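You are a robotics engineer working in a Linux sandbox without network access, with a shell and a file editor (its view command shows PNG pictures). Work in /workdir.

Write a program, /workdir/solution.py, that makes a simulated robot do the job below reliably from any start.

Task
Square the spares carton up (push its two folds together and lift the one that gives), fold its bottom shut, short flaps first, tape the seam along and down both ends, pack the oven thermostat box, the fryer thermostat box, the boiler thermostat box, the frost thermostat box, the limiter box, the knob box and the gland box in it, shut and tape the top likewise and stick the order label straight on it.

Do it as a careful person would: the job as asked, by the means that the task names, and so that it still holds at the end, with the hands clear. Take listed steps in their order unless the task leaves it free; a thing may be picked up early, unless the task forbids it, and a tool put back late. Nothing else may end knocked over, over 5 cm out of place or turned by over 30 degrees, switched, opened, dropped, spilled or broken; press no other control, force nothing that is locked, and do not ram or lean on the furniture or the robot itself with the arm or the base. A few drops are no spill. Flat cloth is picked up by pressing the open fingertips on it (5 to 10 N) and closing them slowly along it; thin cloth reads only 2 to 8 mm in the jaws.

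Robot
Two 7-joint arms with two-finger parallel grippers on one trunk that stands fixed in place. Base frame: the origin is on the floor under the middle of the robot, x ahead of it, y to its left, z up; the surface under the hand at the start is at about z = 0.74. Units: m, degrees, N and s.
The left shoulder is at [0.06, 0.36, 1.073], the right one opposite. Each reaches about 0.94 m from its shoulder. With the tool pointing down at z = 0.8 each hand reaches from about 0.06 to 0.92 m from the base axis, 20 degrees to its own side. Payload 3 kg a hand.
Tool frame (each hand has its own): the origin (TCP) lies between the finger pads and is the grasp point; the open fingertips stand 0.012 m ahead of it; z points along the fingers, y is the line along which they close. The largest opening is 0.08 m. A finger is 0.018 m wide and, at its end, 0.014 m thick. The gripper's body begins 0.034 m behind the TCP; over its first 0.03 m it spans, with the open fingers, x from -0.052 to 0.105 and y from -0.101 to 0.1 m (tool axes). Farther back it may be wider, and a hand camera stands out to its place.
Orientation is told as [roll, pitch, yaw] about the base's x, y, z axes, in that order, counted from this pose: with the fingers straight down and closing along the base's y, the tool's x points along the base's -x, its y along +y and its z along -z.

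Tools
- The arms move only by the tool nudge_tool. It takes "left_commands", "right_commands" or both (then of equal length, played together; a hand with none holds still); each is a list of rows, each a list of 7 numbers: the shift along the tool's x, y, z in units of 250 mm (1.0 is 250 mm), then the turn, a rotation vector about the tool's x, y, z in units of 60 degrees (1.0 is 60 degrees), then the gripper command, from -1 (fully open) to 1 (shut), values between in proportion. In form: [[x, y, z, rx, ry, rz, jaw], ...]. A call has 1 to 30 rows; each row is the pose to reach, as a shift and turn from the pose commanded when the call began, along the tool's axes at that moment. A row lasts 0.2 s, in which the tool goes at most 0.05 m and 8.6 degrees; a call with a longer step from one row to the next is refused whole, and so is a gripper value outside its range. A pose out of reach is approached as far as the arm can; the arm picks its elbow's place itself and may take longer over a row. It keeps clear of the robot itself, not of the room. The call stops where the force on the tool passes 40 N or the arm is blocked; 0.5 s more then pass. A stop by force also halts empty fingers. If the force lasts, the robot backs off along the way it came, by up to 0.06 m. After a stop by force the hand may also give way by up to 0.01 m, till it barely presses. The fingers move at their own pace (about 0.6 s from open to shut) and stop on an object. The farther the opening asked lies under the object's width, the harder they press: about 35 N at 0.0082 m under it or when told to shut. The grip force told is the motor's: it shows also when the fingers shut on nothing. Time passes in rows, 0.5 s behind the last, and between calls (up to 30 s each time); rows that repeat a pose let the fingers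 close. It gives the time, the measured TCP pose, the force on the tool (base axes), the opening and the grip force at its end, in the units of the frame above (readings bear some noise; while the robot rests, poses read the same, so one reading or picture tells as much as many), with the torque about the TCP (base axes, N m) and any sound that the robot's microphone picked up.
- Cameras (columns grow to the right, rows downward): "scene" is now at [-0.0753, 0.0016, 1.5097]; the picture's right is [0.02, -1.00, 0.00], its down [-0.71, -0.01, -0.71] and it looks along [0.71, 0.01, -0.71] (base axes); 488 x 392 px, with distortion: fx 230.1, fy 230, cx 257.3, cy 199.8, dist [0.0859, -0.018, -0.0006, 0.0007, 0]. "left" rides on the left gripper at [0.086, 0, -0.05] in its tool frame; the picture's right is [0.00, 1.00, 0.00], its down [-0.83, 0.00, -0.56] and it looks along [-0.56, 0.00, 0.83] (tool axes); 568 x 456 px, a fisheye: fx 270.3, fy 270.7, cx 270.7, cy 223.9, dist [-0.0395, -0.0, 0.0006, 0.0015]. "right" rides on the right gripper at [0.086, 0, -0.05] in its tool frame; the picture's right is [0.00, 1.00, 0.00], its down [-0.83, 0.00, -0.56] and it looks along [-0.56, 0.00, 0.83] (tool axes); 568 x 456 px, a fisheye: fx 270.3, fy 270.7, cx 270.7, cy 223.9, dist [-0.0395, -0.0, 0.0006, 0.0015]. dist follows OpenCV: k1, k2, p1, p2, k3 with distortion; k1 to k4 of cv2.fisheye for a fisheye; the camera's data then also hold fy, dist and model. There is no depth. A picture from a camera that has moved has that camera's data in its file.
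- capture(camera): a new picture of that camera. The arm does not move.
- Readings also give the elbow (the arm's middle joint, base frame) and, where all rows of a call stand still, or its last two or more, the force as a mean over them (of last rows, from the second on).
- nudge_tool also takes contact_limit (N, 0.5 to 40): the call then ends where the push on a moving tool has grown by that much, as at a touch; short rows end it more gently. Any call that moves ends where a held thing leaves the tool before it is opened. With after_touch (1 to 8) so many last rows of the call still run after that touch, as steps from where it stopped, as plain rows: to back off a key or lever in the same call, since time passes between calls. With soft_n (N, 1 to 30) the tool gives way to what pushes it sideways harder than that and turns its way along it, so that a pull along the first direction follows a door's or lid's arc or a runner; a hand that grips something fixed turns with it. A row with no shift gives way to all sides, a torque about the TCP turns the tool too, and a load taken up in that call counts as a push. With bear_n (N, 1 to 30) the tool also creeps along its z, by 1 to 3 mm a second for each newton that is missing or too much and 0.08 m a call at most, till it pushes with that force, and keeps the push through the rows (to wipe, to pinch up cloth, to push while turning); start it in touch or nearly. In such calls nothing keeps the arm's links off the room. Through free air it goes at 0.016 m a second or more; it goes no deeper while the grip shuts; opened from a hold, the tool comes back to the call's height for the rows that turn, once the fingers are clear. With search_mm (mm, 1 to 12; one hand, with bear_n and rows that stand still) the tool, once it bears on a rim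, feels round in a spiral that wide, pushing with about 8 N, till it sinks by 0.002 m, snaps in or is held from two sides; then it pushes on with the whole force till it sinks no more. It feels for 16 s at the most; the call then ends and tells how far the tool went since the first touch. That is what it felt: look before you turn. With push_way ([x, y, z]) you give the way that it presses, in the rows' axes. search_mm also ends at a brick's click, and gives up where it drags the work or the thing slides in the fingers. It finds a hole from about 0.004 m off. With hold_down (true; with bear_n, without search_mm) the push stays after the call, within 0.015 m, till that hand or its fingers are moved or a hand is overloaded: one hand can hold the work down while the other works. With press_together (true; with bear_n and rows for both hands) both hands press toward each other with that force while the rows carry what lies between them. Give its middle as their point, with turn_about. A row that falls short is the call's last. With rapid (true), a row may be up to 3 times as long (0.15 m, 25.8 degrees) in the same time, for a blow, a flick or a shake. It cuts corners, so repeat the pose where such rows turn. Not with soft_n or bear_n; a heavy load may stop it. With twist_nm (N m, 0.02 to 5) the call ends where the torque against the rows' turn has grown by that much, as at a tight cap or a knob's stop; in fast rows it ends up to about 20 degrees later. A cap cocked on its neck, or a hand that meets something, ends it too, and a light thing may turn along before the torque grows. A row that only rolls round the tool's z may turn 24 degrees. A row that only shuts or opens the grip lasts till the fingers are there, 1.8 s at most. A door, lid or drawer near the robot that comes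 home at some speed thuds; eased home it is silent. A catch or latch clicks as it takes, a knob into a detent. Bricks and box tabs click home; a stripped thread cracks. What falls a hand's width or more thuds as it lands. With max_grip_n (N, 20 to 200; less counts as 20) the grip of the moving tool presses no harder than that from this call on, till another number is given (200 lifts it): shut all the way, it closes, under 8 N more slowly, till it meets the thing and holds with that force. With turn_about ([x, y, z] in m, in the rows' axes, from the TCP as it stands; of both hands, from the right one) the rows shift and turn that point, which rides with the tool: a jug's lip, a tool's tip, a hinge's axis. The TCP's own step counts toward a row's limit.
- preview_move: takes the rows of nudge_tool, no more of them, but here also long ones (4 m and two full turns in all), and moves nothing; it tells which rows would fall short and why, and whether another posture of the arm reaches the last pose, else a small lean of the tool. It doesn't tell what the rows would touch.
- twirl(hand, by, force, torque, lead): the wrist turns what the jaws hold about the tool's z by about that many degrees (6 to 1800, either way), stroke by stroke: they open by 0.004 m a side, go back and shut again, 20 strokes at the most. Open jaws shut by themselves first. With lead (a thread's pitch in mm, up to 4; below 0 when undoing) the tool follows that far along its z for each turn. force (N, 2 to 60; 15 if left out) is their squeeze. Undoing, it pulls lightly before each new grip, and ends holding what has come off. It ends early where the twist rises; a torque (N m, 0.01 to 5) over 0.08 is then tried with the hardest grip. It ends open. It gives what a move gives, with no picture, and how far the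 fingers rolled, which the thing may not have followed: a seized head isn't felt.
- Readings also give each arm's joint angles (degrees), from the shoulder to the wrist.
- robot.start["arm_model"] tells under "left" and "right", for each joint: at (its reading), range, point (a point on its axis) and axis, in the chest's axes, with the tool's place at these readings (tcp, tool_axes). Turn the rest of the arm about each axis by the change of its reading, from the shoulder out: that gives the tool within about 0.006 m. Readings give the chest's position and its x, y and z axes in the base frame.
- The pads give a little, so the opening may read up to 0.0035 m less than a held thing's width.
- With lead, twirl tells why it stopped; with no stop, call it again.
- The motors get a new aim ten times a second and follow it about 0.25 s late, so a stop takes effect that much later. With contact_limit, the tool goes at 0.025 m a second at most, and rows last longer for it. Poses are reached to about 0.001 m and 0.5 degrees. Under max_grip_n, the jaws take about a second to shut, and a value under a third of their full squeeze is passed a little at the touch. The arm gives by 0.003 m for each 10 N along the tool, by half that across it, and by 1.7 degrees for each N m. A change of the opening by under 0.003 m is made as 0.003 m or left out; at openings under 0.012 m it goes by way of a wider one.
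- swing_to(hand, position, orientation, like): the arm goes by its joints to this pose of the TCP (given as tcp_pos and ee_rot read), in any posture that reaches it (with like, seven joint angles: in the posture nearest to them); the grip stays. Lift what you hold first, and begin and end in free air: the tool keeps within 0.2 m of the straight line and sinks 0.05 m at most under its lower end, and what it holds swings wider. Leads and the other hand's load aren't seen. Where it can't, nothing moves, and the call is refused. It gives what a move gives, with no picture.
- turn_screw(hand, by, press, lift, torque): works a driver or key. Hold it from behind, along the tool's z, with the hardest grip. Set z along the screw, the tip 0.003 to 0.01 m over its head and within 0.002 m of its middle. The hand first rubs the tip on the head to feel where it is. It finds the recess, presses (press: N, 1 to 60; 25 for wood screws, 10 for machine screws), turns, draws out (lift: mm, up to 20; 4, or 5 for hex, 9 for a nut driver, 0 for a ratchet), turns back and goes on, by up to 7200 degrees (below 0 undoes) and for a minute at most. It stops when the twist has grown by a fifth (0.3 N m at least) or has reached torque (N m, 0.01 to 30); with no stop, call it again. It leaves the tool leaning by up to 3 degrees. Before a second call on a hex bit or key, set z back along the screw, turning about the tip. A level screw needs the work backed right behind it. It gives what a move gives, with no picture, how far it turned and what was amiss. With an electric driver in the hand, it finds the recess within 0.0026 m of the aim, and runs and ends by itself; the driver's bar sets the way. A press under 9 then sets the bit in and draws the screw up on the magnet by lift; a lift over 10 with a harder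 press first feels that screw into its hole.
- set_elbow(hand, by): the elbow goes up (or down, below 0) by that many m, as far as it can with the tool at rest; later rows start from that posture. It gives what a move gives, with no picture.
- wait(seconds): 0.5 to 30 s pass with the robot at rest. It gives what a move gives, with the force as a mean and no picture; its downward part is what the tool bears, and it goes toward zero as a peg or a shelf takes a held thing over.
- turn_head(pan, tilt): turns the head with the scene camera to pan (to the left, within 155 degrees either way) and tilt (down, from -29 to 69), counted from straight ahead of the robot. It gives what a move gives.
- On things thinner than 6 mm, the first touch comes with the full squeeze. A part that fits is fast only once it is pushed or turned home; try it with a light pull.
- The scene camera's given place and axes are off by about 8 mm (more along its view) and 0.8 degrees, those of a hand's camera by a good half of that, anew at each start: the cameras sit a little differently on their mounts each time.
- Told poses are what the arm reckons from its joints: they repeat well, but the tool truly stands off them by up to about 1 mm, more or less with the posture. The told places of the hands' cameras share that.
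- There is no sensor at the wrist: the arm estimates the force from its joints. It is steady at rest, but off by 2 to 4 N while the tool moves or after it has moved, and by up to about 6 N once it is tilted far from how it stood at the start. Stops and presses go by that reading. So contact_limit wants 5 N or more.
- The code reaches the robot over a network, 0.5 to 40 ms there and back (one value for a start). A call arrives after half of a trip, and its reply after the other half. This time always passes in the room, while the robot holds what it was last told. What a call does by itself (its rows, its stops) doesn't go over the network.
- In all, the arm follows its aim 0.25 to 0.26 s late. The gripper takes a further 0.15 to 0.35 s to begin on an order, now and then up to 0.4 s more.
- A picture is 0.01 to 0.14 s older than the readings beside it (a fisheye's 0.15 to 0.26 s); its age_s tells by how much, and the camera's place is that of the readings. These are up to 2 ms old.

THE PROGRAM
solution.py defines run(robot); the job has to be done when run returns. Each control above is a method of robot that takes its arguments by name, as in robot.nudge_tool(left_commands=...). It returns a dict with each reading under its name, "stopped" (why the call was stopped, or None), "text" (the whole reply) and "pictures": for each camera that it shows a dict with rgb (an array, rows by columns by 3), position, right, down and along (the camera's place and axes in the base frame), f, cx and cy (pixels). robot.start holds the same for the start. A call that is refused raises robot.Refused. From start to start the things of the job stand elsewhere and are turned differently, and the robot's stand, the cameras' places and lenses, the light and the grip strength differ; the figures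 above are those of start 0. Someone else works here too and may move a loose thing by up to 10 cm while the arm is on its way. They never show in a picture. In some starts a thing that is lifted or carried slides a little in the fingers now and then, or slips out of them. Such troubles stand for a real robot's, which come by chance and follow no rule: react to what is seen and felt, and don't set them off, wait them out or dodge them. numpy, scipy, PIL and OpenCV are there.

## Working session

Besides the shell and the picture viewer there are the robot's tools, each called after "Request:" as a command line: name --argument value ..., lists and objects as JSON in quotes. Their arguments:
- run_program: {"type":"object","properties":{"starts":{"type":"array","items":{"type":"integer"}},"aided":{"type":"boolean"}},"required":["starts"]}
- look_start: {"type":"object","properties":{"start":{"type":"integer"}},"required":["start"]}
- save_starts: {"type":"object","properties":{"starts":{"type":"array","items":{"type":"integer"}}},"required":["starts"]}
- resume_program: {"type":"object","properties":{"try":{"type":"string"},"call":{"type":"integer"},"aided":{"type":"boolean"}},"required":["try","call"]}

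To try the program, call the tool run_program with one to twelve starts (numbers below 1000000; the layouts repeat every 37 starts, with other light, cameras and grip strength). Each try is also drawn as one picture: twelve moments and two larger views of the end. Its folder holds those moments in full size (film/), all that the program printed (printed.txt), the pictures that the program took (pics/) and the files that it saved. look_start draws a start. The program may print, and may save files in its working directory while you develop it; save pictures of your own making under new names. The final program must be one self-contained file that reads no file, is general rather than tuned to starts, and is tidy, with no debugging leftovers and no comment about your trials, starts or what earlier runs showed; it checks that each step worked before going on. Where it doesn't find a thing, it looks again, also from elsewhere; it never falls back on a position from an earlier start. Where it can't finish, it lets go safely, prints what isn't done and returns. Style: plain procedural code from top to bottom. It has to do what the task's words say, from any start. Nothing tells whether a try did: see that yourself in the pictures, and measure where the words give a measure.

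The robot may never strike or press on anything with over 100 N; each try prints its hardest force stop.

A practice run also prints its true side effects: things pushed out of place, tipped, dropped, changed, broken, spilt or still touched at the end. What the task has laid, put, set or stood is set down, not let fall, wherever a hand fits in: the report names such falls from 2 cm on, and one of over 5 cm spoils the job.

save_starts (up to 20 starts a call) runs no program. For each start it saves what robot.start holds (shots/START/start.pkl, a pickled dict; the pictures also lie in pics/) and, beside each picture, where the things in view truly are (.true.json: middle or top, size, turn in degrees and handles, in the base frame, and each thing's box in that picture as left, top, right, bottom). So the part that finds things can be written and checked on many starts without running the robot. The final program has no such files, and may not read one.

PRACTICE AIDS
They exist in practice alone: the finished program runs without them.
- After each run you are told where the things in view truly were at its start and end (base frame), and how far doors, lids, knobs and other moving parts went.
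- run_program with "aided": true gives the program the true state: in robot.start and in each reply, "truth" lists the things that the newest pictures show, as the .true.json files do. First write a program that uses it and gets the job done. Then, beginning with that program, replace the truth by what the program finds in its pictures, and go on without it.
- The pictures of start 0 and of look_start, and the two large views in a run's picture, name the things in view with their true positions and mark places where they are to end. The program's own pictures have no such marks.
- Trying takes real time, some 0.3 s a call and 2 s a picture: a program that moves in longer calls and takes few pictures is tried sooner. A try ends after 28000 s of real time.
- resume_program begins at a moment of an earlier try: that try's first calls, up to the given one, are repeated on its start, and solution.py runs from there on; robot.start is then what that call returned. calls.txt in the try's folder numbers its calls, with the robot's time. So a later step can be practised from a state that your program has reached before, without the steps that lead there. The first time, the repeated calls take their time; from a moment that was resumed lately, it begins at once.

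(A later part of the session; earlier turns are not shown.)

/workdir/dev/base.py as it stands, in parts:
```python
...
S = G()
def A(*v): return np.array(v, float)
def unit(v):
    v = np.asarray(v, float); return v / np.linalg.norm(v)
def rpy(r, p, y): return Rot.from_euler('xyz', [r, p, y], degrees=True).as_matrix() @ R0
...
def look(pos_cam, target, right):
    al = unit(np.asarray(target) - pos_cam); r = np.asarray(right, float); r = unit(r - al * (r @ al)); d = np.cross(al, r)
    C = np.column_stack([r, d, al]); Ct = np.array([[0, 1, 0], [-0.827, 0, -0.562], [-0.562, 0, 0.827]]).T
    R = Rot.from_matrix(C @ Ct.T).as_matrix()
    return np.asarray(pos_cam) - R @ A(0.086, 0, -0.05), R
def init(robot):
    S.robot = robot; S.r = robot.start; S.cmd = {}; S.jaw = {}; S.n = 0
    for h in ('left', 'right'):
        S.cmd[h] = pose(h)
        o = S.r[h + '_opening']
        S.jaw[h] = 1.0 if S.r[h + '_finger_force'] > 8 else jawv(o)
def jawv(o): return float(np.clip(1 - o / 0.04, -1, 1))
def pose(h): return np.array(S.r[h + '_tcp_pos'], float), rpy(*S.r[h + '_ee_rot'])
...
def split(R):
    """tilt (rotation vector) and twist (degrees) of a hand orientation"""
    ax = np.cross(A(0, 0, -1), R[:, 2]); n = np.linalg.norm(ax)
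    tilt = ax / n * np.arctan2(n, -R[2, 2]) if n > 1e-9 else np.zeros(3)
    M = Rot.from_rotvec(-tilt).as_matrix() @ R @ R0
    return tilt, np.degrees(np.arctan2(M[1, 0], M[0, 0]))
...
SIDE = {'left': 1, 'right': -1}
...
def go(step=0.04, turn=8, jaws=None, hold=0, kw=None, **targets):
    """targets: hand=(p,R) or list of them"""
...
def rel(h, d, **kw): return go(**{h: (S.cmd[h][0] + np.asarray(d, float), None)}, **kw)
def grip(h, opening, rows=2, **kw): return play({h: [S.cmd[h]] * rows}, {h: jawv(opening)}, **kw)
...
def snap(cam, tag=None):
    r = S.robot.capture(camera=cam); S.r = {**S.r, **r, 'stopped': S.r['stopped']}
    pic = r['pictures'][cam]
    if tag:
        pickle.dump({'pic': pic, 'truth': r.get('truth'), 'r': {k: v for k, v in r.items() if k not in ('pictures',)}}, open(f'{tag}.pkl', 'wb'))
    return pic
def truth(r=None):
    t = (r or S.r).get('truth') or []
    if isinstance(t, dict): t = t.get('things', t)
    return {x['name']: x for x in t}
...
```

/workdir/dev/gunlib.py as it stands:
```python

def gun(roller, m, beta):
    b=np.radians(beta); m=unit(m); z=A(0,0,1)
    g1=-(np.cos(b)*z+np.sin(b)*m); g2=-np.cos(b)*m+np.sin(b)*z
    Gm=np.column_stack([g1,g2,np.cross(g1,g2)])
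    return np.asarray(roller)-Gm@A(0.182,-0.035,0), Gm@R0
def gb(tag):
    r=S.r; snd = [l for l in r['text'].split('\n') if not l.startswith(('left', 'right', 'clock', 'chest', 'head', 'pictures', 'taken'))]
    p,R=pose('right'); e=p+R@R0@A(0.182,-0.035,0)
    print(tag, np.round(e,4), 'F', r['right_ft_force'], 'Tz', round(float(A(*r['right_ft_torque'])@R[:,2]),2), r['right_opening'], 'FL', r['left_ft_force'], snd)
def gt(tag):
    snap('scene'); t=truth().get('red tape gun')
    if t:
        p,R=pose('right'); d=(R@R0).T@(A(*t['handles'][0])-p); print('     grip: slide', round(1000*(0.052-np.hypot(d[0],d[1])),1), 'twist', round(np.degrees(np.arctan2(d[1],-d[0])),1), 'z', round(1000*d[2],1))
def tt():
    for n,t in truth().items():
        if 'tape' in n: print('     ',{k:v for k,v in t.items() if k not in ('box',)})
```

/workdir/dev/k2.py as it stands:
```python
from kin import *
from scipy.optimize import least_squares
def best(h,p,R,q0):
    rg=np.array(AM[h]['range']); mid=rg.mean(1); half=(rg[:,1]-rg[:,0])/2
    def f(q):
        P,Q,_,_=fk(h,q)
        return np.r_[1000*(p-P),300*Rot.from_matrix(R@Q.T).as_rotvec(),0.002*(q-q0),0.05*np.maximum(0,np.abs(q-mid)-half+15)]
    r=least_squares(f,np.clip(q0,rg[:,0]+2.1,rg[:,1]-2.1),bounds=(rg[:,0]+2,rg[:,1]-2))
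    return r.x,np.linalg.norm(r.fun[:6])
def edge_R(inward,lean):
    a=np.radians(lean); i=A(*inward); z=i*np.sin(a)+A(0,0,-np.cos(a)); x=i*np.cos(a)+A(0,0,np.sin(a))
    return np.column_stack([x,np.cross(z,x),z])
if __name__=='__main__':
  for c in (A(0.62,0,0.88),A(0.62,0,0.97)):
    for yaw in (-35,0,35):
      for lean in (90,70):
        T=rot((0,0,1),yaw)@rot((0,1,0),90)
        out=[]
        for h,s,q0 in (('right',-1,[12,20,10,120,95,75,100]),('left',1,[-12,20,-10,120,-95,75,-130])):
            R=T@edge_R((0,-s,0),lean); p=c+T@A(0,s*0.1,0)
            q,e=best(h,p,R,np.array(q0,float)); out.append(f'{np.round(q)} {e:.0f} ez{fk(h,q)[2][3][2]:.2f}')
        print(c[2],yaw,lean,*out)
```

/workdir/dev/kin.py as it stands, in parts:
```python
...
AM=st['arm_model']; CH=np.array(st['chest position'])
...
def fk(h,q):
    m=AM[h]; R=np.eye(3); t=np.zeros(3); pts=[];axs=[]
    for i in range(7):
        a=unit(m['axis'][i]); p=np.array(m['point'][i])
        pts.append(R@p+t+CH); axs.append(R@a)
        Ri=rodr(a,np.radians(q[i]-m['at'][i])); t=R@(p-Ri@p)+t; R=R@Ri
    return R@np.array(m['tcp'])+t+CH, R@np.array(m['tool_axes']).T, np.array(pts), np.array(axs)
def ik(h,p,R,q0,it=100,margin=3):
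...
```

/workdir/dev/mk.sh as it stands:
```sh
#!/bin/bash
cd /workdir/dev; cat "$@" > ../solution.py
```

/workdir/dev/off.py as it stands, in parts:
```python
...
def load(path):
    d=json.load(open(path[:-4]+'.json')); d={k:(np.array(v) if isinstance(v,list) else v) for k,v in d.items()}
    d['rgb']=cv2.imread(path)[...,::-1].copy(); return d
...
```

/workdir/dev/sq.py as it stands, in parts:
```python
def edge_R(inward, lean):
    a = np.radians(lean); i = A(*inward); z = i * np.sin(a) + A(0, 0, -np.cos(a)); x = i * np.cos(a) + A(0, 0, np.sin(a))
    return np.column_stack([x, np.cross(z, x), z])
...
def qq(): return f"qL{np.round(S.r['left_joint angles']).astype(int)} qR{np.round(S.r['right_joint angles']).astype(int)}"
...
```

```bash
cd /workdir/dev; cat > k3.py <<'EOF'
from k2 import *
rg=np.array(AM['right']['range']); rng=np.random.default_rng(0)
def LR(yaw,tau,side):
    d=A(np.cos(np.radians(yaw)),np.sin(np.radians(yaw)),0); z=d*np.cos(np.radians(tau))-A(0,0,np.sin(np.radians(tau))); x=side*np.cross(A(0,0,1),d)
    return np.column_stack([x,np.cross(z,x),z])
def search(p,R,n=60):
    out=[]
    for k in range(n):
        q,ok=ik('right',p,R,rng.uniform([-100,0,-100,90,-160,-20,-200],[100,90,100,160,160,80,110]),it=40)
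        if ok:
            el=fk('right',q)[2][3]
            if el[2]>0.95: out.append((min(np.min(q-rg[:,0]),np.min(rg[:,1]-q)),q,el))
    out.sort(key=lambda t:-t[0]); return out
for p in (A(0.625,-0.485,0.815),A(0.52,-0.53,0.815),A(0.73,-0.55,0.815)):
  for yaw in (-12,):
    for tau in (35,45,55):
      for side in (1,-1):
        o=search(p,LR(yaw,tau,side))
        print(p,yaw,tau,side,len(o),*[f'{m:.0f} {np.round(q).astype(int)} {np.round(e,2)}' for m,q,e in o[:1]])
EOF
python3 k3.py
```

```text
[ 0.625 -0.485  0.815] -12 35 1 0
[ 0.625 -0.485  0.815] -12 35 -1 0
[ 0.625 -0.485  0.815] -12 45 1 22 20 [ 66  75 -68 130 144  44   8] [ 0.26 -0.1   1.12]
[ 0.625 -0.485  0.815] -12 45 -1 16 21 [ -90   72   67  130 -143   41   -7] [ 0.14 -0.67  1.14]
[ 0.625 -0.485  0.815] -12 55 1 46 41 [ 52  53 -58 126 123  29   4] [ 0.29 -0.18  1.23]
[ 0.625 -0.485  0.815] -12 55 -1 50 40 [ -68   44   48  123 -124   20    3] [ 0.21 -0.58  1.26]
[ 0.52  -0.53   0.815] -12 35 1 0
[ 0.52  -0.53   0.815] -12 35 -1 0
[ 0.52  -0.53   0.815] -12 45 1 13 16 [ 61  55 -67 146 148  46 -18] [ 0.26 -0.15  1.23]
[ 0.52  -0.53   0.815] -12 45 -1 16 16 [-116   82   67  145 -148   42  -23] [-0.01 -0.68  1.09]
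[ 0.52  -0.53   0.815] -12 55 1 28 32 [ 54  46 -64 142 131  35 -13] [ 0.27 -0.2   1.27]
[ 0.52  -0.53   0.815] -12 55 -1 18 33 [-106   62   67  141 -131   34  -17] [ 0.05 -0.66  1.19]
[ 0.73  -0.55   0.815] -12 35 1 16 12 [ 38  64 -55 106 152  33 -17] [ 0.34 -0.22  1.17]
[ 0.73  -0.55   0.815] -12 35 -1 19 12 [  41   68  -58  107  152   35 -193] [ 0.34 -0.21  1.15]
[ 0.73  -0.55   0.815] -12 45 1 43 33 [ 22  51 -37 101 131  18 -16] [ 0.35 -0.3   1.22]
[ 0.73  -0.55   0.815] -12 45 -1 44 34 [ -69   64   53  102 -130   22   -7] [ 0.23 -0.62  1.17]
[ 0.73  -0.55   0.815] -12 55 1 48 46 [ 17  49 -30 102  98  13  11] [ 0.34 -0.32  1.23]
[ 0.73  -0.55   0.815] -12 55 -1 46 43 [  28   55  -44  103  104   23 -166] [ 0.35 -0.27  1.21]
```

```bash
cd /workdir/dev; tail -2 ../runs/043_start5/calls.txt; cat > l1.py <<'EOF'
def LR(yaw,tau,side=1):
    d=A(np.cos(np.radians(yaw)),np.sin(np.radians(yaw)),0); z=d*np.cos(np.radians(tau))-A(0,0,np.sin(np.radians(tau))); x=side*np.cross(A(0,0,1),d)
    return np.column_stack([x,np.cross(z,x),z])
def lb(tag):
    r=S.r; snd = [l for l in r['text'].split('\n') if not l.startswith(('left', 'right', 'clock', 'chest', 'head', 'pictures', 'taken'))]
    f=r['right_ft_force']; snap('left'); t=truth().get('order label',{})
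    print(tag, r['right_tcp_pos'], f, r['right_opening'], snd, t.get('centre'), t.get('yaw'), t.get('tilt'), t.get('foot_top_z'))
def run(robot):
    init(robot); D = rpy(0, 0, 0); S.jaw['right'] = 1
    p,R=S.cmd['right']
    go(right=[(p+A(0,-0.12,0.08),R),(A(0.612,-0.342,0.95),D),(A(0.610,-0.342,0.79),D)], left=[(A(0.45,0.2,1.05),None),(A(0.45,0.1,1.05),D),(A(0.45,0.1,1.05),D)])
    go(right=(A(0.610,-0.342,0.7695),D),step=0.005,hold=1); gb('down'); grip('right',0.06,3); rel('right',(0,0,0.1)); snap('scene'); tt()
    go(left=look(A(0.50,-0.33,0.87),A(0.64,-0.49,0.81),A(0.75,0.66,0)),right=(A(0.6,-0.6,0.9),LR(75,33))); print(qq())
    g=A(0.618+0.009,-0.485-0.038+0.008,0.815); R=LR(75,33); d=unit(R[:,2]*A(1,1,0))
    go(right=(g-0.04*d,R),jaws={'right':jawv(0.03)}); go(right=(g,R),step=0.01,hold=1); lb('in'); print(qq())
    grip('right',-0.01,3,max_grip_n=20); lb('shut')
    for v in ((0,0,0.015),(0,0,0.02),(0.01,0,0.03),(0.01,0,0.04),(0,0,0.04)):
        rel('right',v,step=0.005,hold=1); lb('up')
    go(right=(S.cmd['right'][0],LR(75,0))); lb('level'); snap('right')
EOF
./mk.sh base.py sq.py gunlib.py l1.py
```

```text
168 287.8 s nudge_tool
169 287.8 s capture
```

Request:
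resume_program --try "043_start5" --call 169 --aided true

```text
start 5: the program ran to its end; ended at 319 s after 24 calls; force stops 0; side effects: sp label is still touched; picture: runs/044_start5/film.png
truly, at the start (base frame, m): spares carton middle [0.635, 0.07, 0.742], turned -90.0 degrees; oven thermostat box middle [0.53, 0.245, 0.76], turned -113.0 degrees; spares carton inside top [0.59, 0.07, 0.828], turned -90.0 degrees; fryer thermostat box middle [0.645, 0.265, 0.76], turned -93.0 degrees; boiler thermostat box middle [0.841, 0.105, 0.76], turned 126.0 degrees; frost thermostat box middle [0.593, 0.42, 0.76], turned 90.0 degrees; limiter box middle [0.909, 0.337, 0.758], turned 97.0 degrees; knob box middle [0.897, 0.27, 0.761], turned -177.0 degrees; gland box middle [0.822, 0.192, 0.755], turned 82.0 degrees; order label middle [0.675, -0.485, 0.815], turned -90.0 degrees; spares carton back bottom flap middle [0.541, -0.1, 0.752], turned to 0.0 degrees (shut 90.0, open 0.0); spares carton back wall middle [0.635, -0.1, 0.752], turned to 178.0 degrees (shut 90.0, open 0.0); spares carton front bottom flap middle [0.541, 0.07, 0.742], turned to 0.0 degrees (shut 90.0, open 0.0); spares carton back top flap middle [0.729, -0.1, 0.752], turned to 0.0 degrees (shut 90.0, open 0.0); red tape gun middle [0.654, -0.325, 0.769], turned 0.0 degrees; spares carton left bottom flap middle [0.545, 0.105, 0.749], turned to 0.0 degrees (shut 90.0, open 0.0)
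truly, at the end (base frame, m): spares carton middle [0.62, -0.057, 0.876], turned 1.0 degrees; spares carton inside top [0.618, 0.029, 0.921], turned 1.0 degrees; fryer thermostat box middle [0.645, 0.265, 0.76], turned -93.0 degrees; boiler thermostat box middle [0.841, 0.105, 0.76], turned 126.0 degrees; frost thermostat box middle [0.593, 0.42, 0.76], turned 90.0 degrees; limiter box middle [0.909, 0.337, 0.758], turned 97.0 degrees; knob box middle [0.897, 0.27, 0.761], turned -177.0 degrees; gland box middle [0.822, 0.192, 0.755], turned 82.0 degrees; order label middle [0.692, -0.487, 0.945], turned -88.0 degrees; red tape gun middle [0.654, -0.323, 0.769], turned 0.0 degrees; label feeder middle [0.701, -0.485, 0.777], turned -90.0 degrees; spares carton front top flap middle [0.62, -0.054, 0.783], turned to 4.4 degrees (shut 90.0, open 0.0); spares carton front bottom flap middle [0.619, -0.014, 0.927], turned to 90.2 degrees (shut 90.0, open 0.0); spares carton left top flap middle [0.497, 0.027, 0.786], turned to 0.0 degrees (shut 90.0, open 0.0)
truly, parts that move: spares carton back bottom flap turns from 90 (shut) to 0 (open) degrees: 0 at the start, 0 to 90.3 on the way, 90.3 at the end; spares carton back wall turns from 90 (shut) to 0 (open) degrees: 178 at the start, 90.3 to 178 on the way, 90.3 at the end; spares carton front bottom flap turns from 90 (shut) to 0 (open) degrees: 0 at the start, 0 to 90.2 on the way, 90.2 at the end; spares carton back top flap turns from 90 (shut) to 0 (open) degrees: 0 at the start, 0 to 0.5 on the way, 0.4 at the end; spares carton left bottom flap turns from 90 (shut) to 0 (open) degrees: 0 at the start, 0 to 90 on the way, 90 at the end; spares carton left wall turns from 90 (shut) to 0 (open) degrees: 89.7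 at the start, 89.7 to 89.7 on the way, 89.7 at the end; spares carton right wall turns from 90 (shut) to 0 (open) degrees: 89.7 at the start, 89.7 to 89.7 on the way, 89.7 at the end; spares carton left top flap turns from 90 (shut) to 0 (open) degrees: 0 at the start, 0 to 0 on the way, 0 at the end
down [ 0.7933 -0.3752  0.7724] F [1.4, 0.4, -1.5] Tz -0.05 0.0218 FL [-1.2, -0.6, -0.7] []
      {'name': 'red tape gun', 'centre': [0.654, -0.323, 0.769], 'size': [0.307, 0.125, 0.058], 'yaw': 0.0, 'tilt': 0, 'foot_top_z': [0.74, 0.798], 'handles': [[0.561, -0.34, 0.769]]}
qL[ 56  83   2  25 -12  33  15] qR[-87  56  59 104   8  64 -24]
in [0.6288, -0.5135, 0.8144] [-2.0, 0.4, -2.0] 0.03 [] [0.675, -0.485, 0.815] -90.0 0 [0.814, 0.816]
qL[ 56  82   1  26 -12  32  15] qR[-78  62  55 108   8  49 -26]
shut [0.6293, -0.5116, 0.8221] [-7.5, 4.4, 20.5] 0.0033 [] [0.675, -0.485, 0.821] -90.0 0 [0.814, 0.828]
up [0.629, -0.5136, 0.8288] [-2.1, 0.5, -2.3] 0.0004 [] [0.673, -0.487, 0.825] -90.0 3 [0.815, 0.836]
up [0.6291, -0.5136, 0.8489] [-2.2, 0.0, -3.0] 0.0004 [] [0.673, -0.487, 0.835] -87.0 22 [0.815, 0.856]
up [0.6388, -0.5136, 0.8792] [-2.1, 0.0, -1.4] 0.0004 [] [0.68, -0.494, 0.851] -84.0 41 [0.815, 0.886]
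up [0.6491, -0.5139, 0.9194] [-1.6, 0.2, -2.2] 0.0004 [] [0.69, -0.497, 0.888] -83.0 44 [0.85, 0.926]
up [0.6488, -0.5136, 0.9592] [-2.8, -0.3, -2.3] 0.0004 [] [0.689, -0.497, 0.928] -83.0 44 [0.89, 0.966]
level [0.6487, -0.5145, 0.9596] [-3.5, -0.3, -2.7] 0.0004 [] [0.692, -0.487, 0.946] -88.0 20 [0.926, 0.965]
```

```bash
cd /workdir; python3 dev/lp.py 1.3 4 l-8: l:170,100,410,310
```

```text
/workdir/runs/044_start5/ 8 (546, 1248, 3)
```

View /workdir/view/a.png

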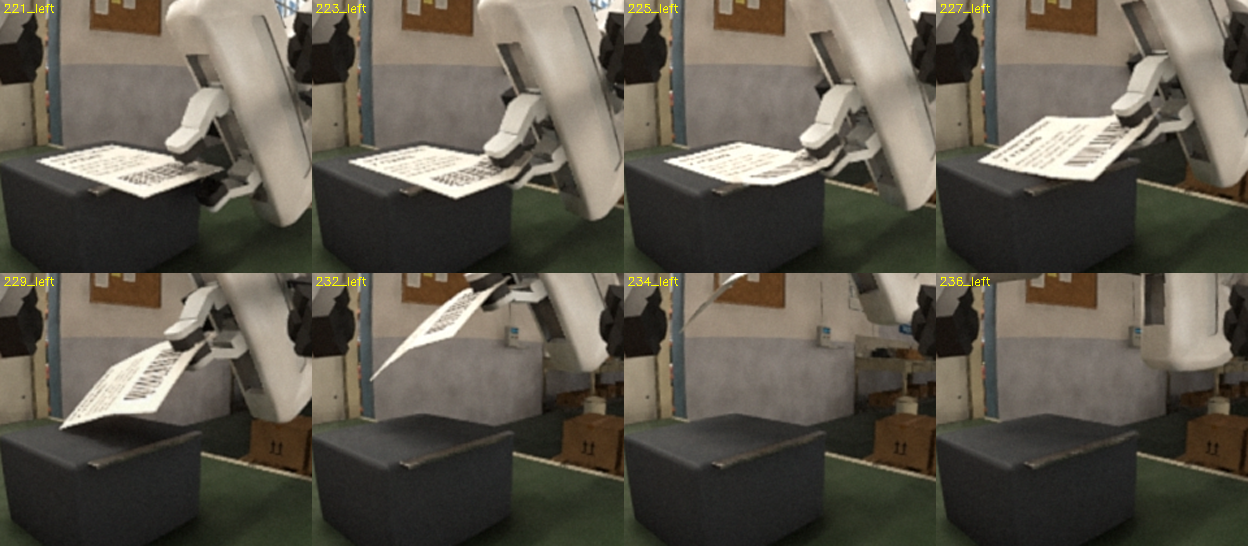

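```bash
cd /workdir/dev; tail -1 ../runs/044_start5/calls.txt; python3 - <<'EOF'
s=open('l1.py').read(); s=s[:s.index('def run')]
s+='''def run(robot):
    init(robot); D = rpy(0, 0, 0); S.jaw['right'] = 1; T=0.9305; R=LR(73,0); S.cmd['right']=(S.cmd['right'][0],LR(75,0))
    go(left=[(A(0.45,0.0,1.08),D),(A(0.6,0.15,1.08),D)])
    g=A(0.573,-0.042,T); V=look(A(0.70,0.13,1.0),A(0.61,-0.02,0.945),A(1,-0.6,0))
    go(left=[V,V],right=[(A(0.58,-0.3,1.02),R),(g+0.07*Z,R)]); lb('over'); print(qq())
    for z in (0.045,0.032,0.022):
        go(right=(g+z*Z,R),step=0.005,hold=1); lb(f'z{z}')
    snap('right')
    P=rpy(0,0,-180); P=edge_R((0,-1,0),20)
    go(left=[(A(0.66,0.1,1.05),P),(A(0.645,0.0,T+0.04),P)],jaws={'left':1}); print(qq())
    go(left=(A(0.645,0.0,T+0.011),P),step=0.005,hold=1); lb('press'); print(S.r['left_ft_force']); snap('right')
    grip('right',0.02,3); lb('open'); snap('right')
    for k in range(3):
        rel('right',-0.012*R[:,2],step=0.004,hold=1); lb('out'); snap('right')
    rel('right',-0.06*R[:,2]); rel('left',(0,0,0.05)); go(left=V); lb('free')
'''
open('l2.py','w').write(s)
EOF
./mk.sh base.py sq.py gunlib.py l2.py
```

```text
193 319.4 s capture
```

Request:
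resume_program --try "044_start5" --call 193 --aided true

```text
start 5: the program ran to its end; ended at 360 s after 32 calls; force stops 0; side effects: none; picture: runs/045_start5/film.png
truly, at the start (base frame, m): spares carton middle [0.635, 0.07, 0.742], turned -90.0 degrees; oven thermostat box middle [0.53, 0.245, 0.76], turned -113.0 degrees; spares carton inside top [0.59, 0.07, 0.828], turned -90.0 degrees; fryer thermostat box middle [0.645, 0.265, 0.76], turned -93.0 degrees; boiler thermostat box middle [0.841, 0.105, 0.76], turned 126.0 degrees; frost thermostat box middle [0.593, 0.42, 0.76], turned 90.0 degrees; limiter box middle [0.909, 0.337, 0.758], turned 97.0 degrees; knob box middle [0.897, 0.27, 0.761], turned -177.0 degrees; gland box middle [0.822, 0.192, 0.755], turned 82.0 degrees; order label middle [0.675, -0.485, 0.815], turned -90.0 degrees; spares carton back bottom flap middle [0.541, -0.1, 0.752], turned to 0.0 degrees (shut 90.0, open 0.0); spares carton back wall middle [0.635, -0.1, 0.752], turned to 178.0 degrees (shut 90.0, open 0.0); spares carton front bottom flap middle [0.541, 0.07, 0.742], turned to 0.0 degrees (shut 90.0, open 0.0); spares carton back top flap middle [0.729, -0.1, 0.752], turned to 0.0 degrees (shut 90.0, open 0.0); red tape gun middle [0.654, -0.325, 0.769], turned 0.0 degrees; spares carton left bottom flap middle [0.545, 0.105, 0.749], turned to 0.0 degrees (shut 90.0, open 0.0)
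truly, at the end (base frame, m): spares carton middle [0.62, -0.061, 0.876], turned 1.0 degrees; oven thermostat box middle [0.53, 0.245, 0.76], turned -113.0 degrees; spares carton inside top [0.619, 0.025, 0.921], turned 1.0 degrees; fryer thermostat box middle [0.645, 0.265, 0.76], turned -93.0 degrees; frost thermostat box middle [0.593, 0.42, 0.76], turned 90.0 degrees; limiter box middle [0.909, 0.337, 0.758], turned 97.0 degrees; knob box middle [0.897, 0.27, 0.761], turned -177.0 degrees; gland box middle [0.822, 0.192, 0.755], turned 82.0 degrees; order label middle [0.614, -0.02, 0.929], turned -91.0 degrees; spares carton back bottom flap middle [0.619, 0.069, 0.927], turned to 90.2 degrees (shut 90.0, open 0.0); spares carton right bottom flap middle [0.698, 0.027, 0.923], turned to 89.9 degrees (shut 90.0, open 0.0); spares carton front bottom flap middle [0.619, -0.018, 0.927], turned to 90.2 degrees (shut 90.0, open 0.0); spares carton left bottom flap middle [0.54, 0.024, 0.923], turned to 89.9 degrees (shut 90.0, open 0.0); spares carton back wall middle [0.618, 0.112, 0.876], turned to 90.3 degrees (shut 90.0, open 0.0); spares carton right wall middle [0.741, 0.028, 0.876], turned to 89.7 degrees (shut 90.0, open 0.0); spares carton left wall middle [0.497, 0.023, 0.876], turned to 89.7 degrees (shut 90.0, open 0.0)
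truly, parts that move: spares carton back bottom flap turns from 90 (shut) to 0 (open) degrees: 0 at the start, 0 to 90.3 on the way, 90.2 at the end; spares carton back wall turns from 90 (shut) to 0 (open) degrees: 178 at the start, 90.3 to 178 on the way, 90.3 at the end; spares carton front bottom flap turns from 90 (shut) to 0 (open) degrees: 0 at the start, 0 to 90.2 on the way, 90.2 at the end; spares carton back top flap turns from 90 (shut) to 0 (open) degrees: 0 at the start, 0 to 0.8 on the way, 0.8 at the end; spares carton left bottom flap turns from 90 (shut) to 0 (open) degrees: 0 at the start, 0 to 90 on the way, 89.9 at the end; spares carton left wall turns from 90 (shut) to 0 (open) degrees: 89.7 at the start, 89.7 to 89.7 on the way, 89.7 at the end; spares carton left top flap turns from 90 (shut) to 0 (open) degrees: 0 at the start, 0 to 0 on the way, 0 at the end; spares carton front top flap turns from 90 (shut) to 0 (open) degrees: 4.4 at the start, 4.3 to 7.5 on the way, 4.7 at the end
over [0.5719, -0.0433, 1.0017] [-3.6, 0.4, -2.0] 0.0004 [] [0.616, -0.018, 0.987] -90.0 20 [0.967, 1.007]
qL[  18   30    1   88   38   76 -117] qR[-58  97  91 136  46  -7 -50]
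z0.045 [0.5708, -0.0419, 0.9761] [-3.6, 0.0, -2.0] 0.0004 [] [0.615, -0.017, 0.962] -90.0 20 [0.942, 0.982]
z0.032 [0.5709, -0.042, 0.9628] [-3.2, -0.2, -1.5] 0.0004 [] [0.615, -0.017, 0.949] -90.0 20 [0.929, 0.968]
z0.022 [0.5708, -0.0418, 0.953] [-4.3, -0.1, -2.2] 0.0004 [] [0.616, -0.015, 0.943] -90.0 15 [0.929, 0.957]
qL[ 48  28 -23  99  37  51  95] qR[-58  99  87 133  55  -4 -64]
press [0.5711, -0.0417, 0.9528] [-2.2, 0.3, -2.5] 0.0004 [] [0.615, -0.017, 0.945] -90.0 33 [0.929, 0.961]
[-4.2, -1.4, 5.0]
open [0.5709, -0.0413, 0.9599] [-4.1, -1.0, 15.3] 0.0174 [] [0.615, -0.016, 0.944] -90.0 33 [0.929, 0.96]
out [0.5682, -0.0532, 0.9565] [-1.7, 0.0, 7.2] 0.0189 [] [0.616, -0.021, 0.943] -90.0 16 [0.928, 0.958]
out [0.5637, -0.065, 0.953] [-3.4, -0.3, -2.1] 0.0204 [] [0.615, -0.021, 0.938] -90.0 7 [0.928, 0.948]
out [0.5605, -0.076, 0.9531] [-3.5, -0.3, -3.0] 0.0204 [] [0.614, -0.021, 0.931] -90.0 5 [0.928, 0.933]
free [0.5428, -0.134, 0.9525] [-4.9, 0.3, -1.9] 0.0204 [] [0.614, -0.02, 0.929] -91.0 0 [0.929, 0.929]
```

```bash
cd /workdir; python3 dev/lp.py 1.2 4 l0,1,2,3,9 l:150,100,410,330; cp view/a.png view/b.png; python3 dev/lp.py 0.55 4 r0,1,2,4;  python3 - <<'EOF'
import cv2,numpy as np
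a=cv2.imread('view/b.png');b=cv2.imread('view/a.png'); W=max(a.shape[1],b.shape[1])
f=lambda i:cv2.copyMakeBorder(i,0,0,0,W-i.shape[1],0)
cv2.imwrite('view/a.png',np.vstack([f(a),f(b)]))
EOF
```

```text
/workdir/runs/045_start5/ 5 (552, 1248, 3)
/workdir/runs/045_start5/ 4 (251, 1252, 3)
```

View /workdir/view/a.png

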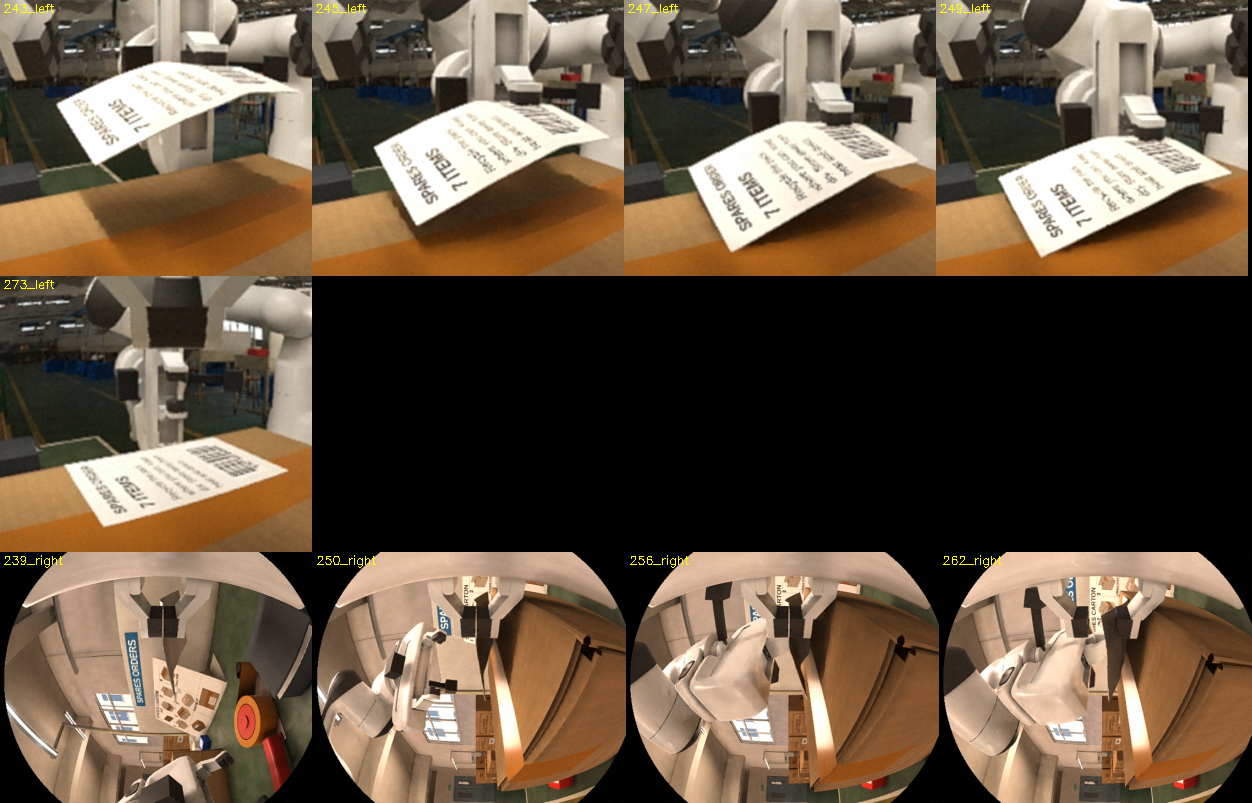

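```bash
cd /workdir
cat runs/021_start5/printed.txt | cut -c1-160; python3 - <<'EOF'
import json,glob,numpy as np
sizes={}
for s in range(37):
    j=json.load(open(glob.glob(f'shots/{s}/pics/*scene.true.json')[0])); j=j if isinstance(j,list) else j.get('things',j)
    T={t['name']:t for t in j}
    for n,t in T.items(): sizes.setdefault(n,set()).add(tuple(t.get('size',())))
    c=T.get('spares carton inside'); y=np.radians(c['yaw']); u=np.array([np.cos(y),np.sin(y)]); n=np.array([-u[1],u[0]])
    f=np.array(c['top'][:2])+0.045*n; m=f+0.085*u
    B=np.array([t['centre'][:2] for k,t in T.items() if k.endswith(' box') and not k.startswith('goal')])
    print(s,np.round(m,2),c['yaw'],'folds',np.round(m-0.205*u,2),np.round(m+0.205*u,2),'boxes',len(B),'near',np.round(B[np.argmin(np.linalg.norm(B-[0.61,0],axis=1))],2),'far',round(np.linalg.norm(B-[0.06,0.36],axis=1).max(),2))
for n,v in sizes.items():
    if len(v)>1: print(n,v)
EOF
```

```text
push  [-2.6 15.8 0.5] [-1.3 -18.1 2.7] [9, 9]  [0.636, 0.07, 0.742] -90.0 0
135  [-0.6 -0.1 -2.3] [-2.7 -1.9 -2.5] [1, 1] lw=128.6 [0.635, 0.067, 0.853] -90.0 59
qL[-25  37  36 114  70  56  41] qR[ 12  24  11 113  48  39  74]
r0  [-2.1 -0.7 -2.6] [-3.7 -1.0 -1.4] [0, 1] lw=129.1 [0.635, 0.061, 0.868] -90.0 58
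qL[-28  39  38 113  73  61  38] qR[ -2  28  18 113  73  52  50]
r0  [-1.4 -0.1 -1.7] [-4.6 -1.3 -2.2] [1, 1] lw=129.7 [0.599, 0.042, 0.918] -93.0 59
qL[-33  35  44 120  81  67  34] qR[-14  29  23 120  90  78  33]
r30  [-1.7 -0.1 -2.9] [-4.6 -1.6 -2.8] [1, 1] lw=129.3 [0.539, 0.043, 0.926] -133.0 65
qL[-36  34  46 128  90  71  55] qR[-17  26  25 128  97  82  56]
r60  [-2.2 0.4 -2.5] [-5.5 -1.2 -2.9] [1, 1] lw=128.9 [0.515, 0.042, 0.95] -147.0 77
qL[-40  31  51 134 103  68  78] qR[-19  23  28 135 108  80  81]
r90  [-1.6 -0.2 -1.9] [-6.2 -1.3 -1.4] [0, 1] lw=104.4 [0.592, 0.072, 0.876] -144.0 90
qL[-37  36  51 132 115  56  98] qR[-17  26  30 134 120  67 104]
r90  [-3.2 -0.1 -2.5] [-4.4 -1.0 -2.6] [1, 0] lw=89.4 [0.627, 0.085, 0.876] -137.0 90
qL[-33  43  46 126 112  55  96] qR[-16  34  28 128 117  67 101]
0 [0.64 0.01] -76.0 folds [0.59 0.21] [ 0.68 -0.19] boxes 7 near [0.82 0.16] far 0.79
1 [0.67 0.09] -108.0 folds [0.74 0.28] [ 0.61 -0.11] boxes 7 near [0.52 0.25] far 0.81
2 [0.59 0.01] -86.0 folds [0.57 0.22] [ 0.6  -0.19] boxes 7 near [0.76 0.27] far 0.76
3 [ 0.55 -0.06] -86.0 folds [0.53 0.14] [ 0.56 -0.27] boxes 7 near [0.76 0.01] far 0.78
4 [0.56 0.07] -86.0 folds [0.55 0.27] [ 0.58 -0.14] boxes 7 near [0.78 0.13] far 0.85
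5 [ 0.64 -0.02] -90.0 folds [0.64 0.19] [ 0.64 -0.22] boxes 7 near [0.84 0.1 ] far 0.85
6 [ 0.68 -0.09] -92.0 folds [0.69 0.12] [ 0.67 -0.29] boxes 7 near [0.66 0.22] far 0.84
7 [ 0.65 -0.07] -90.0 folds [0.65 0.13] [ 0.65 -0.28] boxes 7 near [0.85 0.03] far 0.86
8 [0.61 0.02] -87.0 folds [0.59 0.23] [ 0.62 -0.18] boxes 7 near [0.81 0.17] far 0.78
9 [0.68 0.08] -90.0 folds [0.68 0.29] [ 0.68 -0.12] boxes 7 near [0.67 0.36] far 0.82
10 [ 0.57 -0.01] -93.0 folds [0.58 0.2 ] [ 0.56 -0.21] boxes 7 near [0.81 0.04] far 0.82
11 [ 0.64 -0.06] -90.0 folds [0.64 0.14] [ 0.64 -0.27] boxes 7 near [0.68 0.19] far 0.85
12 [ 0.65 -0.03] -69.0 folds [0.58 0.17] [ 0.73 -0.22] boxes 7 near [0.76 0.24] far 0.94
13 [ 0.67 -0.06] -55.0 folds [0.55 0.11] [ 0.79 -0.23] boxes 7 near [0.52 0.22] far 0.85
14 [ 0.68 -0.02] -90.0 folds [0.68 0.19] [ 0.68 -0.22] boxes 7 near [0.56 0.25] far 0.86
15 [0.59 0.01] -91.0 folds [0.6  0.21] [ 0.59 -0.2 ] boxes 7 near [0.81 0.15] far 0.85
16 [0.63 0.02] -107.0 folds [0.69 0.22] [ 0.57 -0.18] boxes 7 near [ 0.85 -0.02] far 0.88
17 [0.64 0.03] -90.0 folds [0.64 0.24] [ 0.64 -0.17] boxes 7 near [0.73 0.3 ] far 0.79
18 [0.6 0. ] -76.0 folds [0.55 0.2 ] [ 0.65 -0.2 ] boxes 7 near [0.73 0.27] far 0.86
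19 [0.66 0.04] -67.0 folds [0.58 0.23] [ 0.74 -0.15] boxes 7 near [0.56 0.35] far 0.84
20 [ 0.64 -0.06] -90.0 folds [0.64 0.14] [ 0.64 -0.27] boxes 7 near [0.64 0.2 ] far 0.8
21 [ 0.65 -0.  ] -66.0 folds [0.56 0.18] [ 0.73 -0.19] boxes 7 near [0.69 0.32] far 0.85
22 [0.69 0.13] -72.0 folds [0.63 0.32] [ 0.75 -0.07] boxes 7 near [0.63 0.38] far 0.81
23 [ 0.71 -0.06] -75.0 folds [0.66 0.13] [ 0.76 -0.26] boxes 7 near [0.5  0.17] far 0.82
24 [0.68 0.08] -90.0 folds [0.68 0.29] [ 0.68 -0.12] boxes 7 near [0.9  0.11] far 0.87
25 [ 0.57 -0.02] -83.0 folds [0.55 0.18] [ 0.6  -0.23] boxes 7 near [0.62 0.24] far 0.83
26 [ 0.64 -0.08] -80.0 folds [0.61 0.12] [ 0.68 -0.28] boxes 7 near [0.83 0.06] far 0.83
27 [ 0.65 -0.04] -88.0 folds [0.65 0.16] [ 0.66 -0.25] boxes 7 near [0.53 0.22] far 0.79
28 [ 0.64 -0.05] -98.0 folds [0.67 0.15] [ 0.61 -0.26] boxes 7 near [0.57 0.22] far 0.85
29 [ 0.6 -0.1] -94.0 folds [0.61 0.1 ] [ 0.58 -0.31] boxes 7 near [0.66 0.18] far 0.83
30 [ 0.59 -0.06] -75.0 folds [0.54 0.14] [ 0.64 -0.26] boxes 7 near [0.66 0.23] far 0.77
31 [ 0.64 -0.02] -90.0 folds [0.64 0.19] [ 0.64 -0.22] boxes 7 near [0.51 0.23] far 0.79
32 [ 0.59 -0.08] -94.0 folds [0.6  0.12] [ 0.57 -0.28] boxes 7 near [0.56 0.2 ] far 0.78
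33 [0.57 0.  ] -89.0 folds [0.57 0.21] [ 0.57 -0.2 ] boxes 7 near [0.78 0.11] far 0.83
34 [ 0.64 -0.06] -90.0 folds [0.64 0.14] [ 0.64 -0.27] boxes 7 near [0.61 0.23] far 0.83
35 [ 0.61 -0.07] -91.0 folds [0.61 0.14] [ 0.61 -0.27] boxes 7 near [0.58 0.22] far 0.86
36 [0.59 0.04] -88.0 folds [0.58 0.24] [ 0.6  -0.17] boxes 7 near [0.67 0.3 ] far 0.75
```

```bash
cd /workdir; python3 - <<'EOF'
import pickle,numpy as np
for s in (0,1,2,3,7,13,22):
    st=pickle.load(open(f'shots/{s}/start.pkl','rb')); print(s,st['left_tcp_pos'],st['right_tcp_pos'],st['right_ee_rot'],st['head pan, tilt'],st['chest position'], st['pictures']['scene']['f'], st['pictures']['left']['f'])
print(st.keys())
EOF
cat > dev/v1.py <<'EOF'
def run(robot):
    init(robot); D = rpy(0, 0, 0); log = []
    def shot(cam):
        p = snap(cam); log.append({'cam': cam, 'pic': p, 'truth': S.r.get('truth'), 'pose': {h: pose(h) for h in SIDE}})
    go(right=(A(0.45, -0.42, 1.12), D), left=(A(0.52, 0.42, 1.12), D)); shot('right'); shot('left')
    go(right=(A(0.30, -0.62, 1.08), D), left=(A(0.30, 0.66, 1.08), D)); shot('scene')
    c = truth()['spares carton inside']; y = np.radians(c['yaw']); u = A(np.cos(y), np.sin(y), 0); m = A(*c['top']) + 0.045 * np.cross(Z, u) + 0.085 * u; m[2] = 0
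    for h, s in SIDE.items():
        for yaw, back, z in ((0, 0.02, 1.04), (90, 0.07, 1.05), (175, 0.0, 0.96)):
            R = rpy(0, 0, -s * yaw); go(**{h: (m + back * R[:, 0] + z * Z, R)}); shot(h)
        go(**{h: (A(0.66, s * 0.36, 1.02), D)}); shot(h); print(qq())
    pickle.dump(log, open('log.pkl', 'wb'))
EOF
cd dev; ./mk.sh base.py sq.py v1.py
```

```text
0 [0.2671, 0.7258, 1.0192] [0.4835, -0.0409, 0.9915] [0.0, 0.0, 0.0] [1.1, 45.0] [-0.0001, -0.0, 1.073] 230.1 270.3
1 [0.4007, 0.4303, 1.0654] [0.6023, -0.0349, 0.9979] [0.0, 0.0, 0.0] [1.9, 44.1] [-0.0002, 0.0, 1.0729] 208.6 270.3
2 [0.3786, 0.4012, 1.0693] [0.6742, -0.0219, 1.0416] [0.0, -0.1, 0.0] [-1.5, 45.5] [-0.0, -0.0001, 1.0731] 197.9 270.3
3 [0.5266, 0.2638, 1.0372] [0.6573, -0.1141, 1.0099] [0.1, 0.0, 0.0] [-2.2, 46.5] [-0.0002, -0.0, 1.0731] 206.3 270.3
7 [0.5904, 0.2763, 1.0057] [0.6144, -0.1637, 1.0781] [0.0, 0.0, 0.0] [-1.3, 44.1] [0.0001, 0.0001, 1.0731] 176.9 270.3
13 [0.5342, 0.3542, 1.0437] [0.6412, -0.1709, 1.0299] [0.0, 0.0, 0.0] [0.3, 45.6] [-0.0001, -0.0, 1.073] 181.9 270.3
22 [0.4584, 0.4129, 0.9851] [0.6687, -0.0235, 1.0765] [0.0, -0.1, 0.0] [1.7, 45.0] [-0.0001, -0.0001, 1.073] 220.8 270.3
dict_keys(['stopped', 'text', 'clock', 'left_tcp_pos', 'left_ee_rot', 'left_ft_force', 'left_ft_torque', 'left_opening', 'left_finger_force', 'left_joint angles', 'left_elbow', 'right_tcp_pos', 'right_ee_rot', 'right_ft_force', 'right_ft_torque', 'right_opening', 'right_finger_force', 'right_joint angles', 'right_elbow', 'chest position', 'chest axes', 'head pan, tilt', 'pictures', 'arm_model'])
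```

Request:
run_program --starts '[3,13]' --aided true

```text
start 3: the program ran to its end; ended at 39 s after 23 calls; force stops 0; side effects: none; picture: runs/046_start3/film.png
truly, at the start (base frame, m): spares carton middle [0.541, 0.021, 0.742], turned -86.0 degrees; oven thermostat box middle [0.521, 0.266, 0.76], turned -95.0 degrees; spares carton inside top [0.496, 0.018, 0.828], turned -86.0 degrees; fryer thermostat box middle [0.631, 0.237, 0.76], turned -100.0 degrees; boiler thermostat box middle [0.757, 0.014, 0.76], turned 98.0 degrees; frost thermostat box middle [0.531, 0.356, 0.76], turned -173.0 degrees; limiter box middle [0.628, 0.341, 0.758], turned 80.0 degrees; knob box middle [0.79, 0.166, 0.761], turned -110.0 degrees; gland box middle [0.755, 0.395, 0.755], turned 13.0 degrees; order label middle [0.703, -0.528, 0.815], turned -93.0 degrees; spares carton back top flap middle [0.648, -0.141, 0.752], turned to 0.0 degrees (shut 90.0, open 0.0); spares carton back wall middle [0.554, -0.148, 0.752], turned to 178.0 degrees (shut 90.0, open 0.0); spares carton front top flap middle [0.634, 0.028, 0.742], turned to 0.0 degrees (shut 90.0, open 0.0); spares carton left top flap middle [0.628, 0.063, 0.749], turned to 0.0 degrees (shut 90.0, open 0.0); spares carton back bottom flap middle [0.46, -0.155, 0.752], turned to 0.0 degrees (shut 90.0, open 0.0); spares carton left wall middle [0.538, 0.056, 0.749], turned to 2.0 degrees (shut 90.0, open 0.0)
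truly, at the end (base frame, m): spares carton middle [0.541, 0.021, 0.742], turned -86.0 degrees; oven thermostat box middle [0.521, 0.266, 0.76], turned -95.0 degrees; spares carton inside top [0.496, 0.018, 0.828], turned -86.0 degrees; fryer thermostat box middle [0.631, 0.237, 0.76], turned -100.0 degrees; boiler thermostat box middle [0.757, 0.014, 0.76], turned 98.0 degrees; frost thermostat box middle [0.531, 0.356, 0.76], turned -173.0 degrees; limiter box middle [0.628, 0.341, 0.758], turned 80.0 degrees; knob box middle [0.79, 0.166, 0.761], turned -110.0 degrees; gland box middle [0.755, 0.395, 0.755], turned 13.0 degrees; order label middle [0.703, -0.528, 0.815], turned -93.0 degrees; red tape gun middle [0.727, -0.339, 0.769], turned 5.0 degrees; label feeder middle [0.729, -0.529, 0.777], turned -93.0 degrees; spares carton right top flap middle [0.646, -0.176, 0.745], turned to -0.0 degrees (shut 90.0, open 0.0); spares carton right wall middle [0.557, -0.183, 0.745], turned to 2.0 degrees (shut 90.0, open 0.0); spares carton back top flap middle [0.648, -0.141, 0.752], turned to 0.0 degrees (shut 90.0, open 0.0); spares carton back wall middle [0.554, -0.148, 0.752], turned to 178.0 degrees (shut 90.0, open 0.0)
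truly, parts that move: spares carton back top flap turns from 90 (shut) to 0 (open) degrees: 0 at the start, 0 to 0 on the way, 0 at the end; spares carton back wall turns from 90 (shut) to 0 (open) degrees: 178 at the start, 178 to 178 on the way, 178 at the end; spares carton front top flap turns from 90 (shut) to 0 (open) degrees: 0 at the start, 0 to 0 on the way, 0 at the end; spares carton left top flap turns from 90 (shut) to 0 (open) degrees: 0 at the start, 0 to 0 on the way, 0 at the end; spares carton back bottom flap turns from 90 (shut) to 0 (open) degrees: 0 at the start, 0 to 0 on the way, 0 at the end; spares carton left wall turns from 90 (shut) to 0 (open) degrees: 2 at the start, 2 to 2 on the way, 2 at the end; spares carton front bottom flap turns from 90 (shut) to 0 (open) degrees: 0 at the start, 0 to 0 on the way, 0 at the end; spares carton left bottom flap turns from 90 (shut) to 0 (open) degrees: 0 at the start, 0 to 0 on the way, 0 at the end
qL[-14  12  15 111  -4  57   3] qR[-12 -42 -31 150 -21  68 -28]
qL[-14  12  15 111  -4  57   3] qR[  5  12  -5 111   1  57  -1]

start 13: the program ran to its end; ended at 38 s after 23 calls; force stops 0; side effects: none; picture: runs/046_start13/film.png
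truly, at the start (base frame, m): spares carton middle [0.62, 0.01, 0.742], turned -55.0 degrees; oven thermostat box middle [0.526, 0.451, 0.76], turned 19.0 degrees; spares carton inside top [0.584, -0.015, 0.828], turned -55.0 degrees; fryer thermostat box middle [0.893, 0.214, 0.76], turned 37.0 degrees; boiler thermostat box middle [0.518, 0.224, 0.76], turned 70.0 degrees; frost thermostat box middle [0.622, 0.343, 0.76], turned 137.0 degrees; limiter box middle [0.723, 0.247, 0.758], turned -6.0 degrees; knob box middle [0.728, 0.369, 0.761], turned 6.0 degrees; gland box middle [0.759, 0.48, 0.755], turned 145.0 degrees; order label middle [0.786, -0.531, 0.815], turned -97.0 degrees; spares carton back bottom flap middle [0.64, -0.183, 0.752], turned to 0.0 degrees (shut 90.0, open 0.0); spares carton back wall middle [0.717, -0.129, 0.752], turned to 178.0 degrees (shut 90.0, open 0.0); spares carton front bottom flap middle [0.543, -0.043, 0.742], turned to 0.0 degrees (shut 90.0, open 0.0); spares carton back top flap middle [0.794, -0.076, 0.752], turned to 0.0 degrees (shut 90.0, open 0.0); red tape gun middle [0.67, -0.384, 0.769], turned 2.0 degrees; spares carton left bottom flap middle [0.527, -0.012, 0.749], turned to 0.0 degrees (shut 90.0, open 0.0)
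truly, at the end (base frame, m): spares carton middle [0.62, 0.01, 0.742], turned -55.0 degrees; oven thermostat box middle [0.526, 0.451, 0.76], turned 19.0 degrees; spares carton inside top [0.584, -0.015, 0.828], turned -55.0 degrees; fryer thermostat box middle [0.893, 0.214, 0.76], turned 37.0 degrees; boiler thermostat box middle [0.518, 0.224, 0.76], turned 70.0 degrees; frost thermostat box middle [0.622, 0.343, 0.76], turned 137.0 degrees; limiter box middle [0.723, 0.247, 0.758], turned -6.0 degrees; knob box middle [0.728, 0.369, 0.761], turned 6.0 degrees; gland box middle [0.759, 0.48, 0.755], turned 145.0 degrees; order label middle [0.786, -0.531, 0.815], turned -97.0 degrees; red tape gun middle [0.67, -0.384, 0.769], turned 2.0 degrees; spares carton back bottom flap middle [0.64, -0.183, 0.752], turned to 0.0 degrees (shut 90.0, open 0.0); label feeder middle [0.812, -0.534, 0.777], turned -97.0 degrees; spares carton back wall middle [0.717, -0.129, 0.752], turned to 178.0 degrees (shut 90.0, open 0.0); spares carton left top flap middle [0.674, 0.09, 0.749], turned to 0.0 degrees (shut 90.0, open 0.0); spares carton front top flap middle [0.697, 0.064, 0.742], turned to 0.0 degrees (shut 90.0, open 0.0)
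truly, parts that move: spares carton back bottom flap turns from 90 (shut) to 0 (open) degrees: 0 at the start, 0 to 0 on the way, 0 at the end; spares carton back wall turns from 90 (shut) to 0 (open) degrees: 178 at the start, 178 to 178 on the way, 178 at the end; spares carton front bottom flap turns from 90 (shut) to 0 (open) degrees: 0 at the start, 0 to 0 on the way, 0 at the end; spares carton back top flap turns from 90 (shut) to 0 (open) degrees: 0 at the start, 0 to 0 on the way, 0 at the end; spares carton left bottom flap turns from 90 (shut) to 0 (open) degrees: 0 at the start, 0 to 0 on the way, 0 at the end; spares carton left wall turns from 90 (shut) to 0 (open) degrees: 2 at the start, 2 to 2 on the way, 2 at the end; spares carton front top flap turns from 90 (shut) to 0 (open) degrees: 0 at the start, 0 to 0 on the way, 0 at the end; spares carton left top flap turns from 90 (shut) to 0 (open) degrees: 0 at the start, 0 to 0 on the way, 0 at the end
qL[-14  12  15 111  -4  57   2] qR[-14 -41 -29 150 -20  68 -30]
qL[-14  12  15 111  -4  57   2] qR[ -2  12   3 111   0  57   0]
```

```bash
cd /workdir; ls runs/046_start13; python3 dev/lp.py 0.55 4 all noflip 046_start13
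```

```text
calls.txt
film
film.png
log.pkl
pics
printed.txt
solution.py
/workdir/runs/046_start13/ 11 (753, 1252, 3)
```

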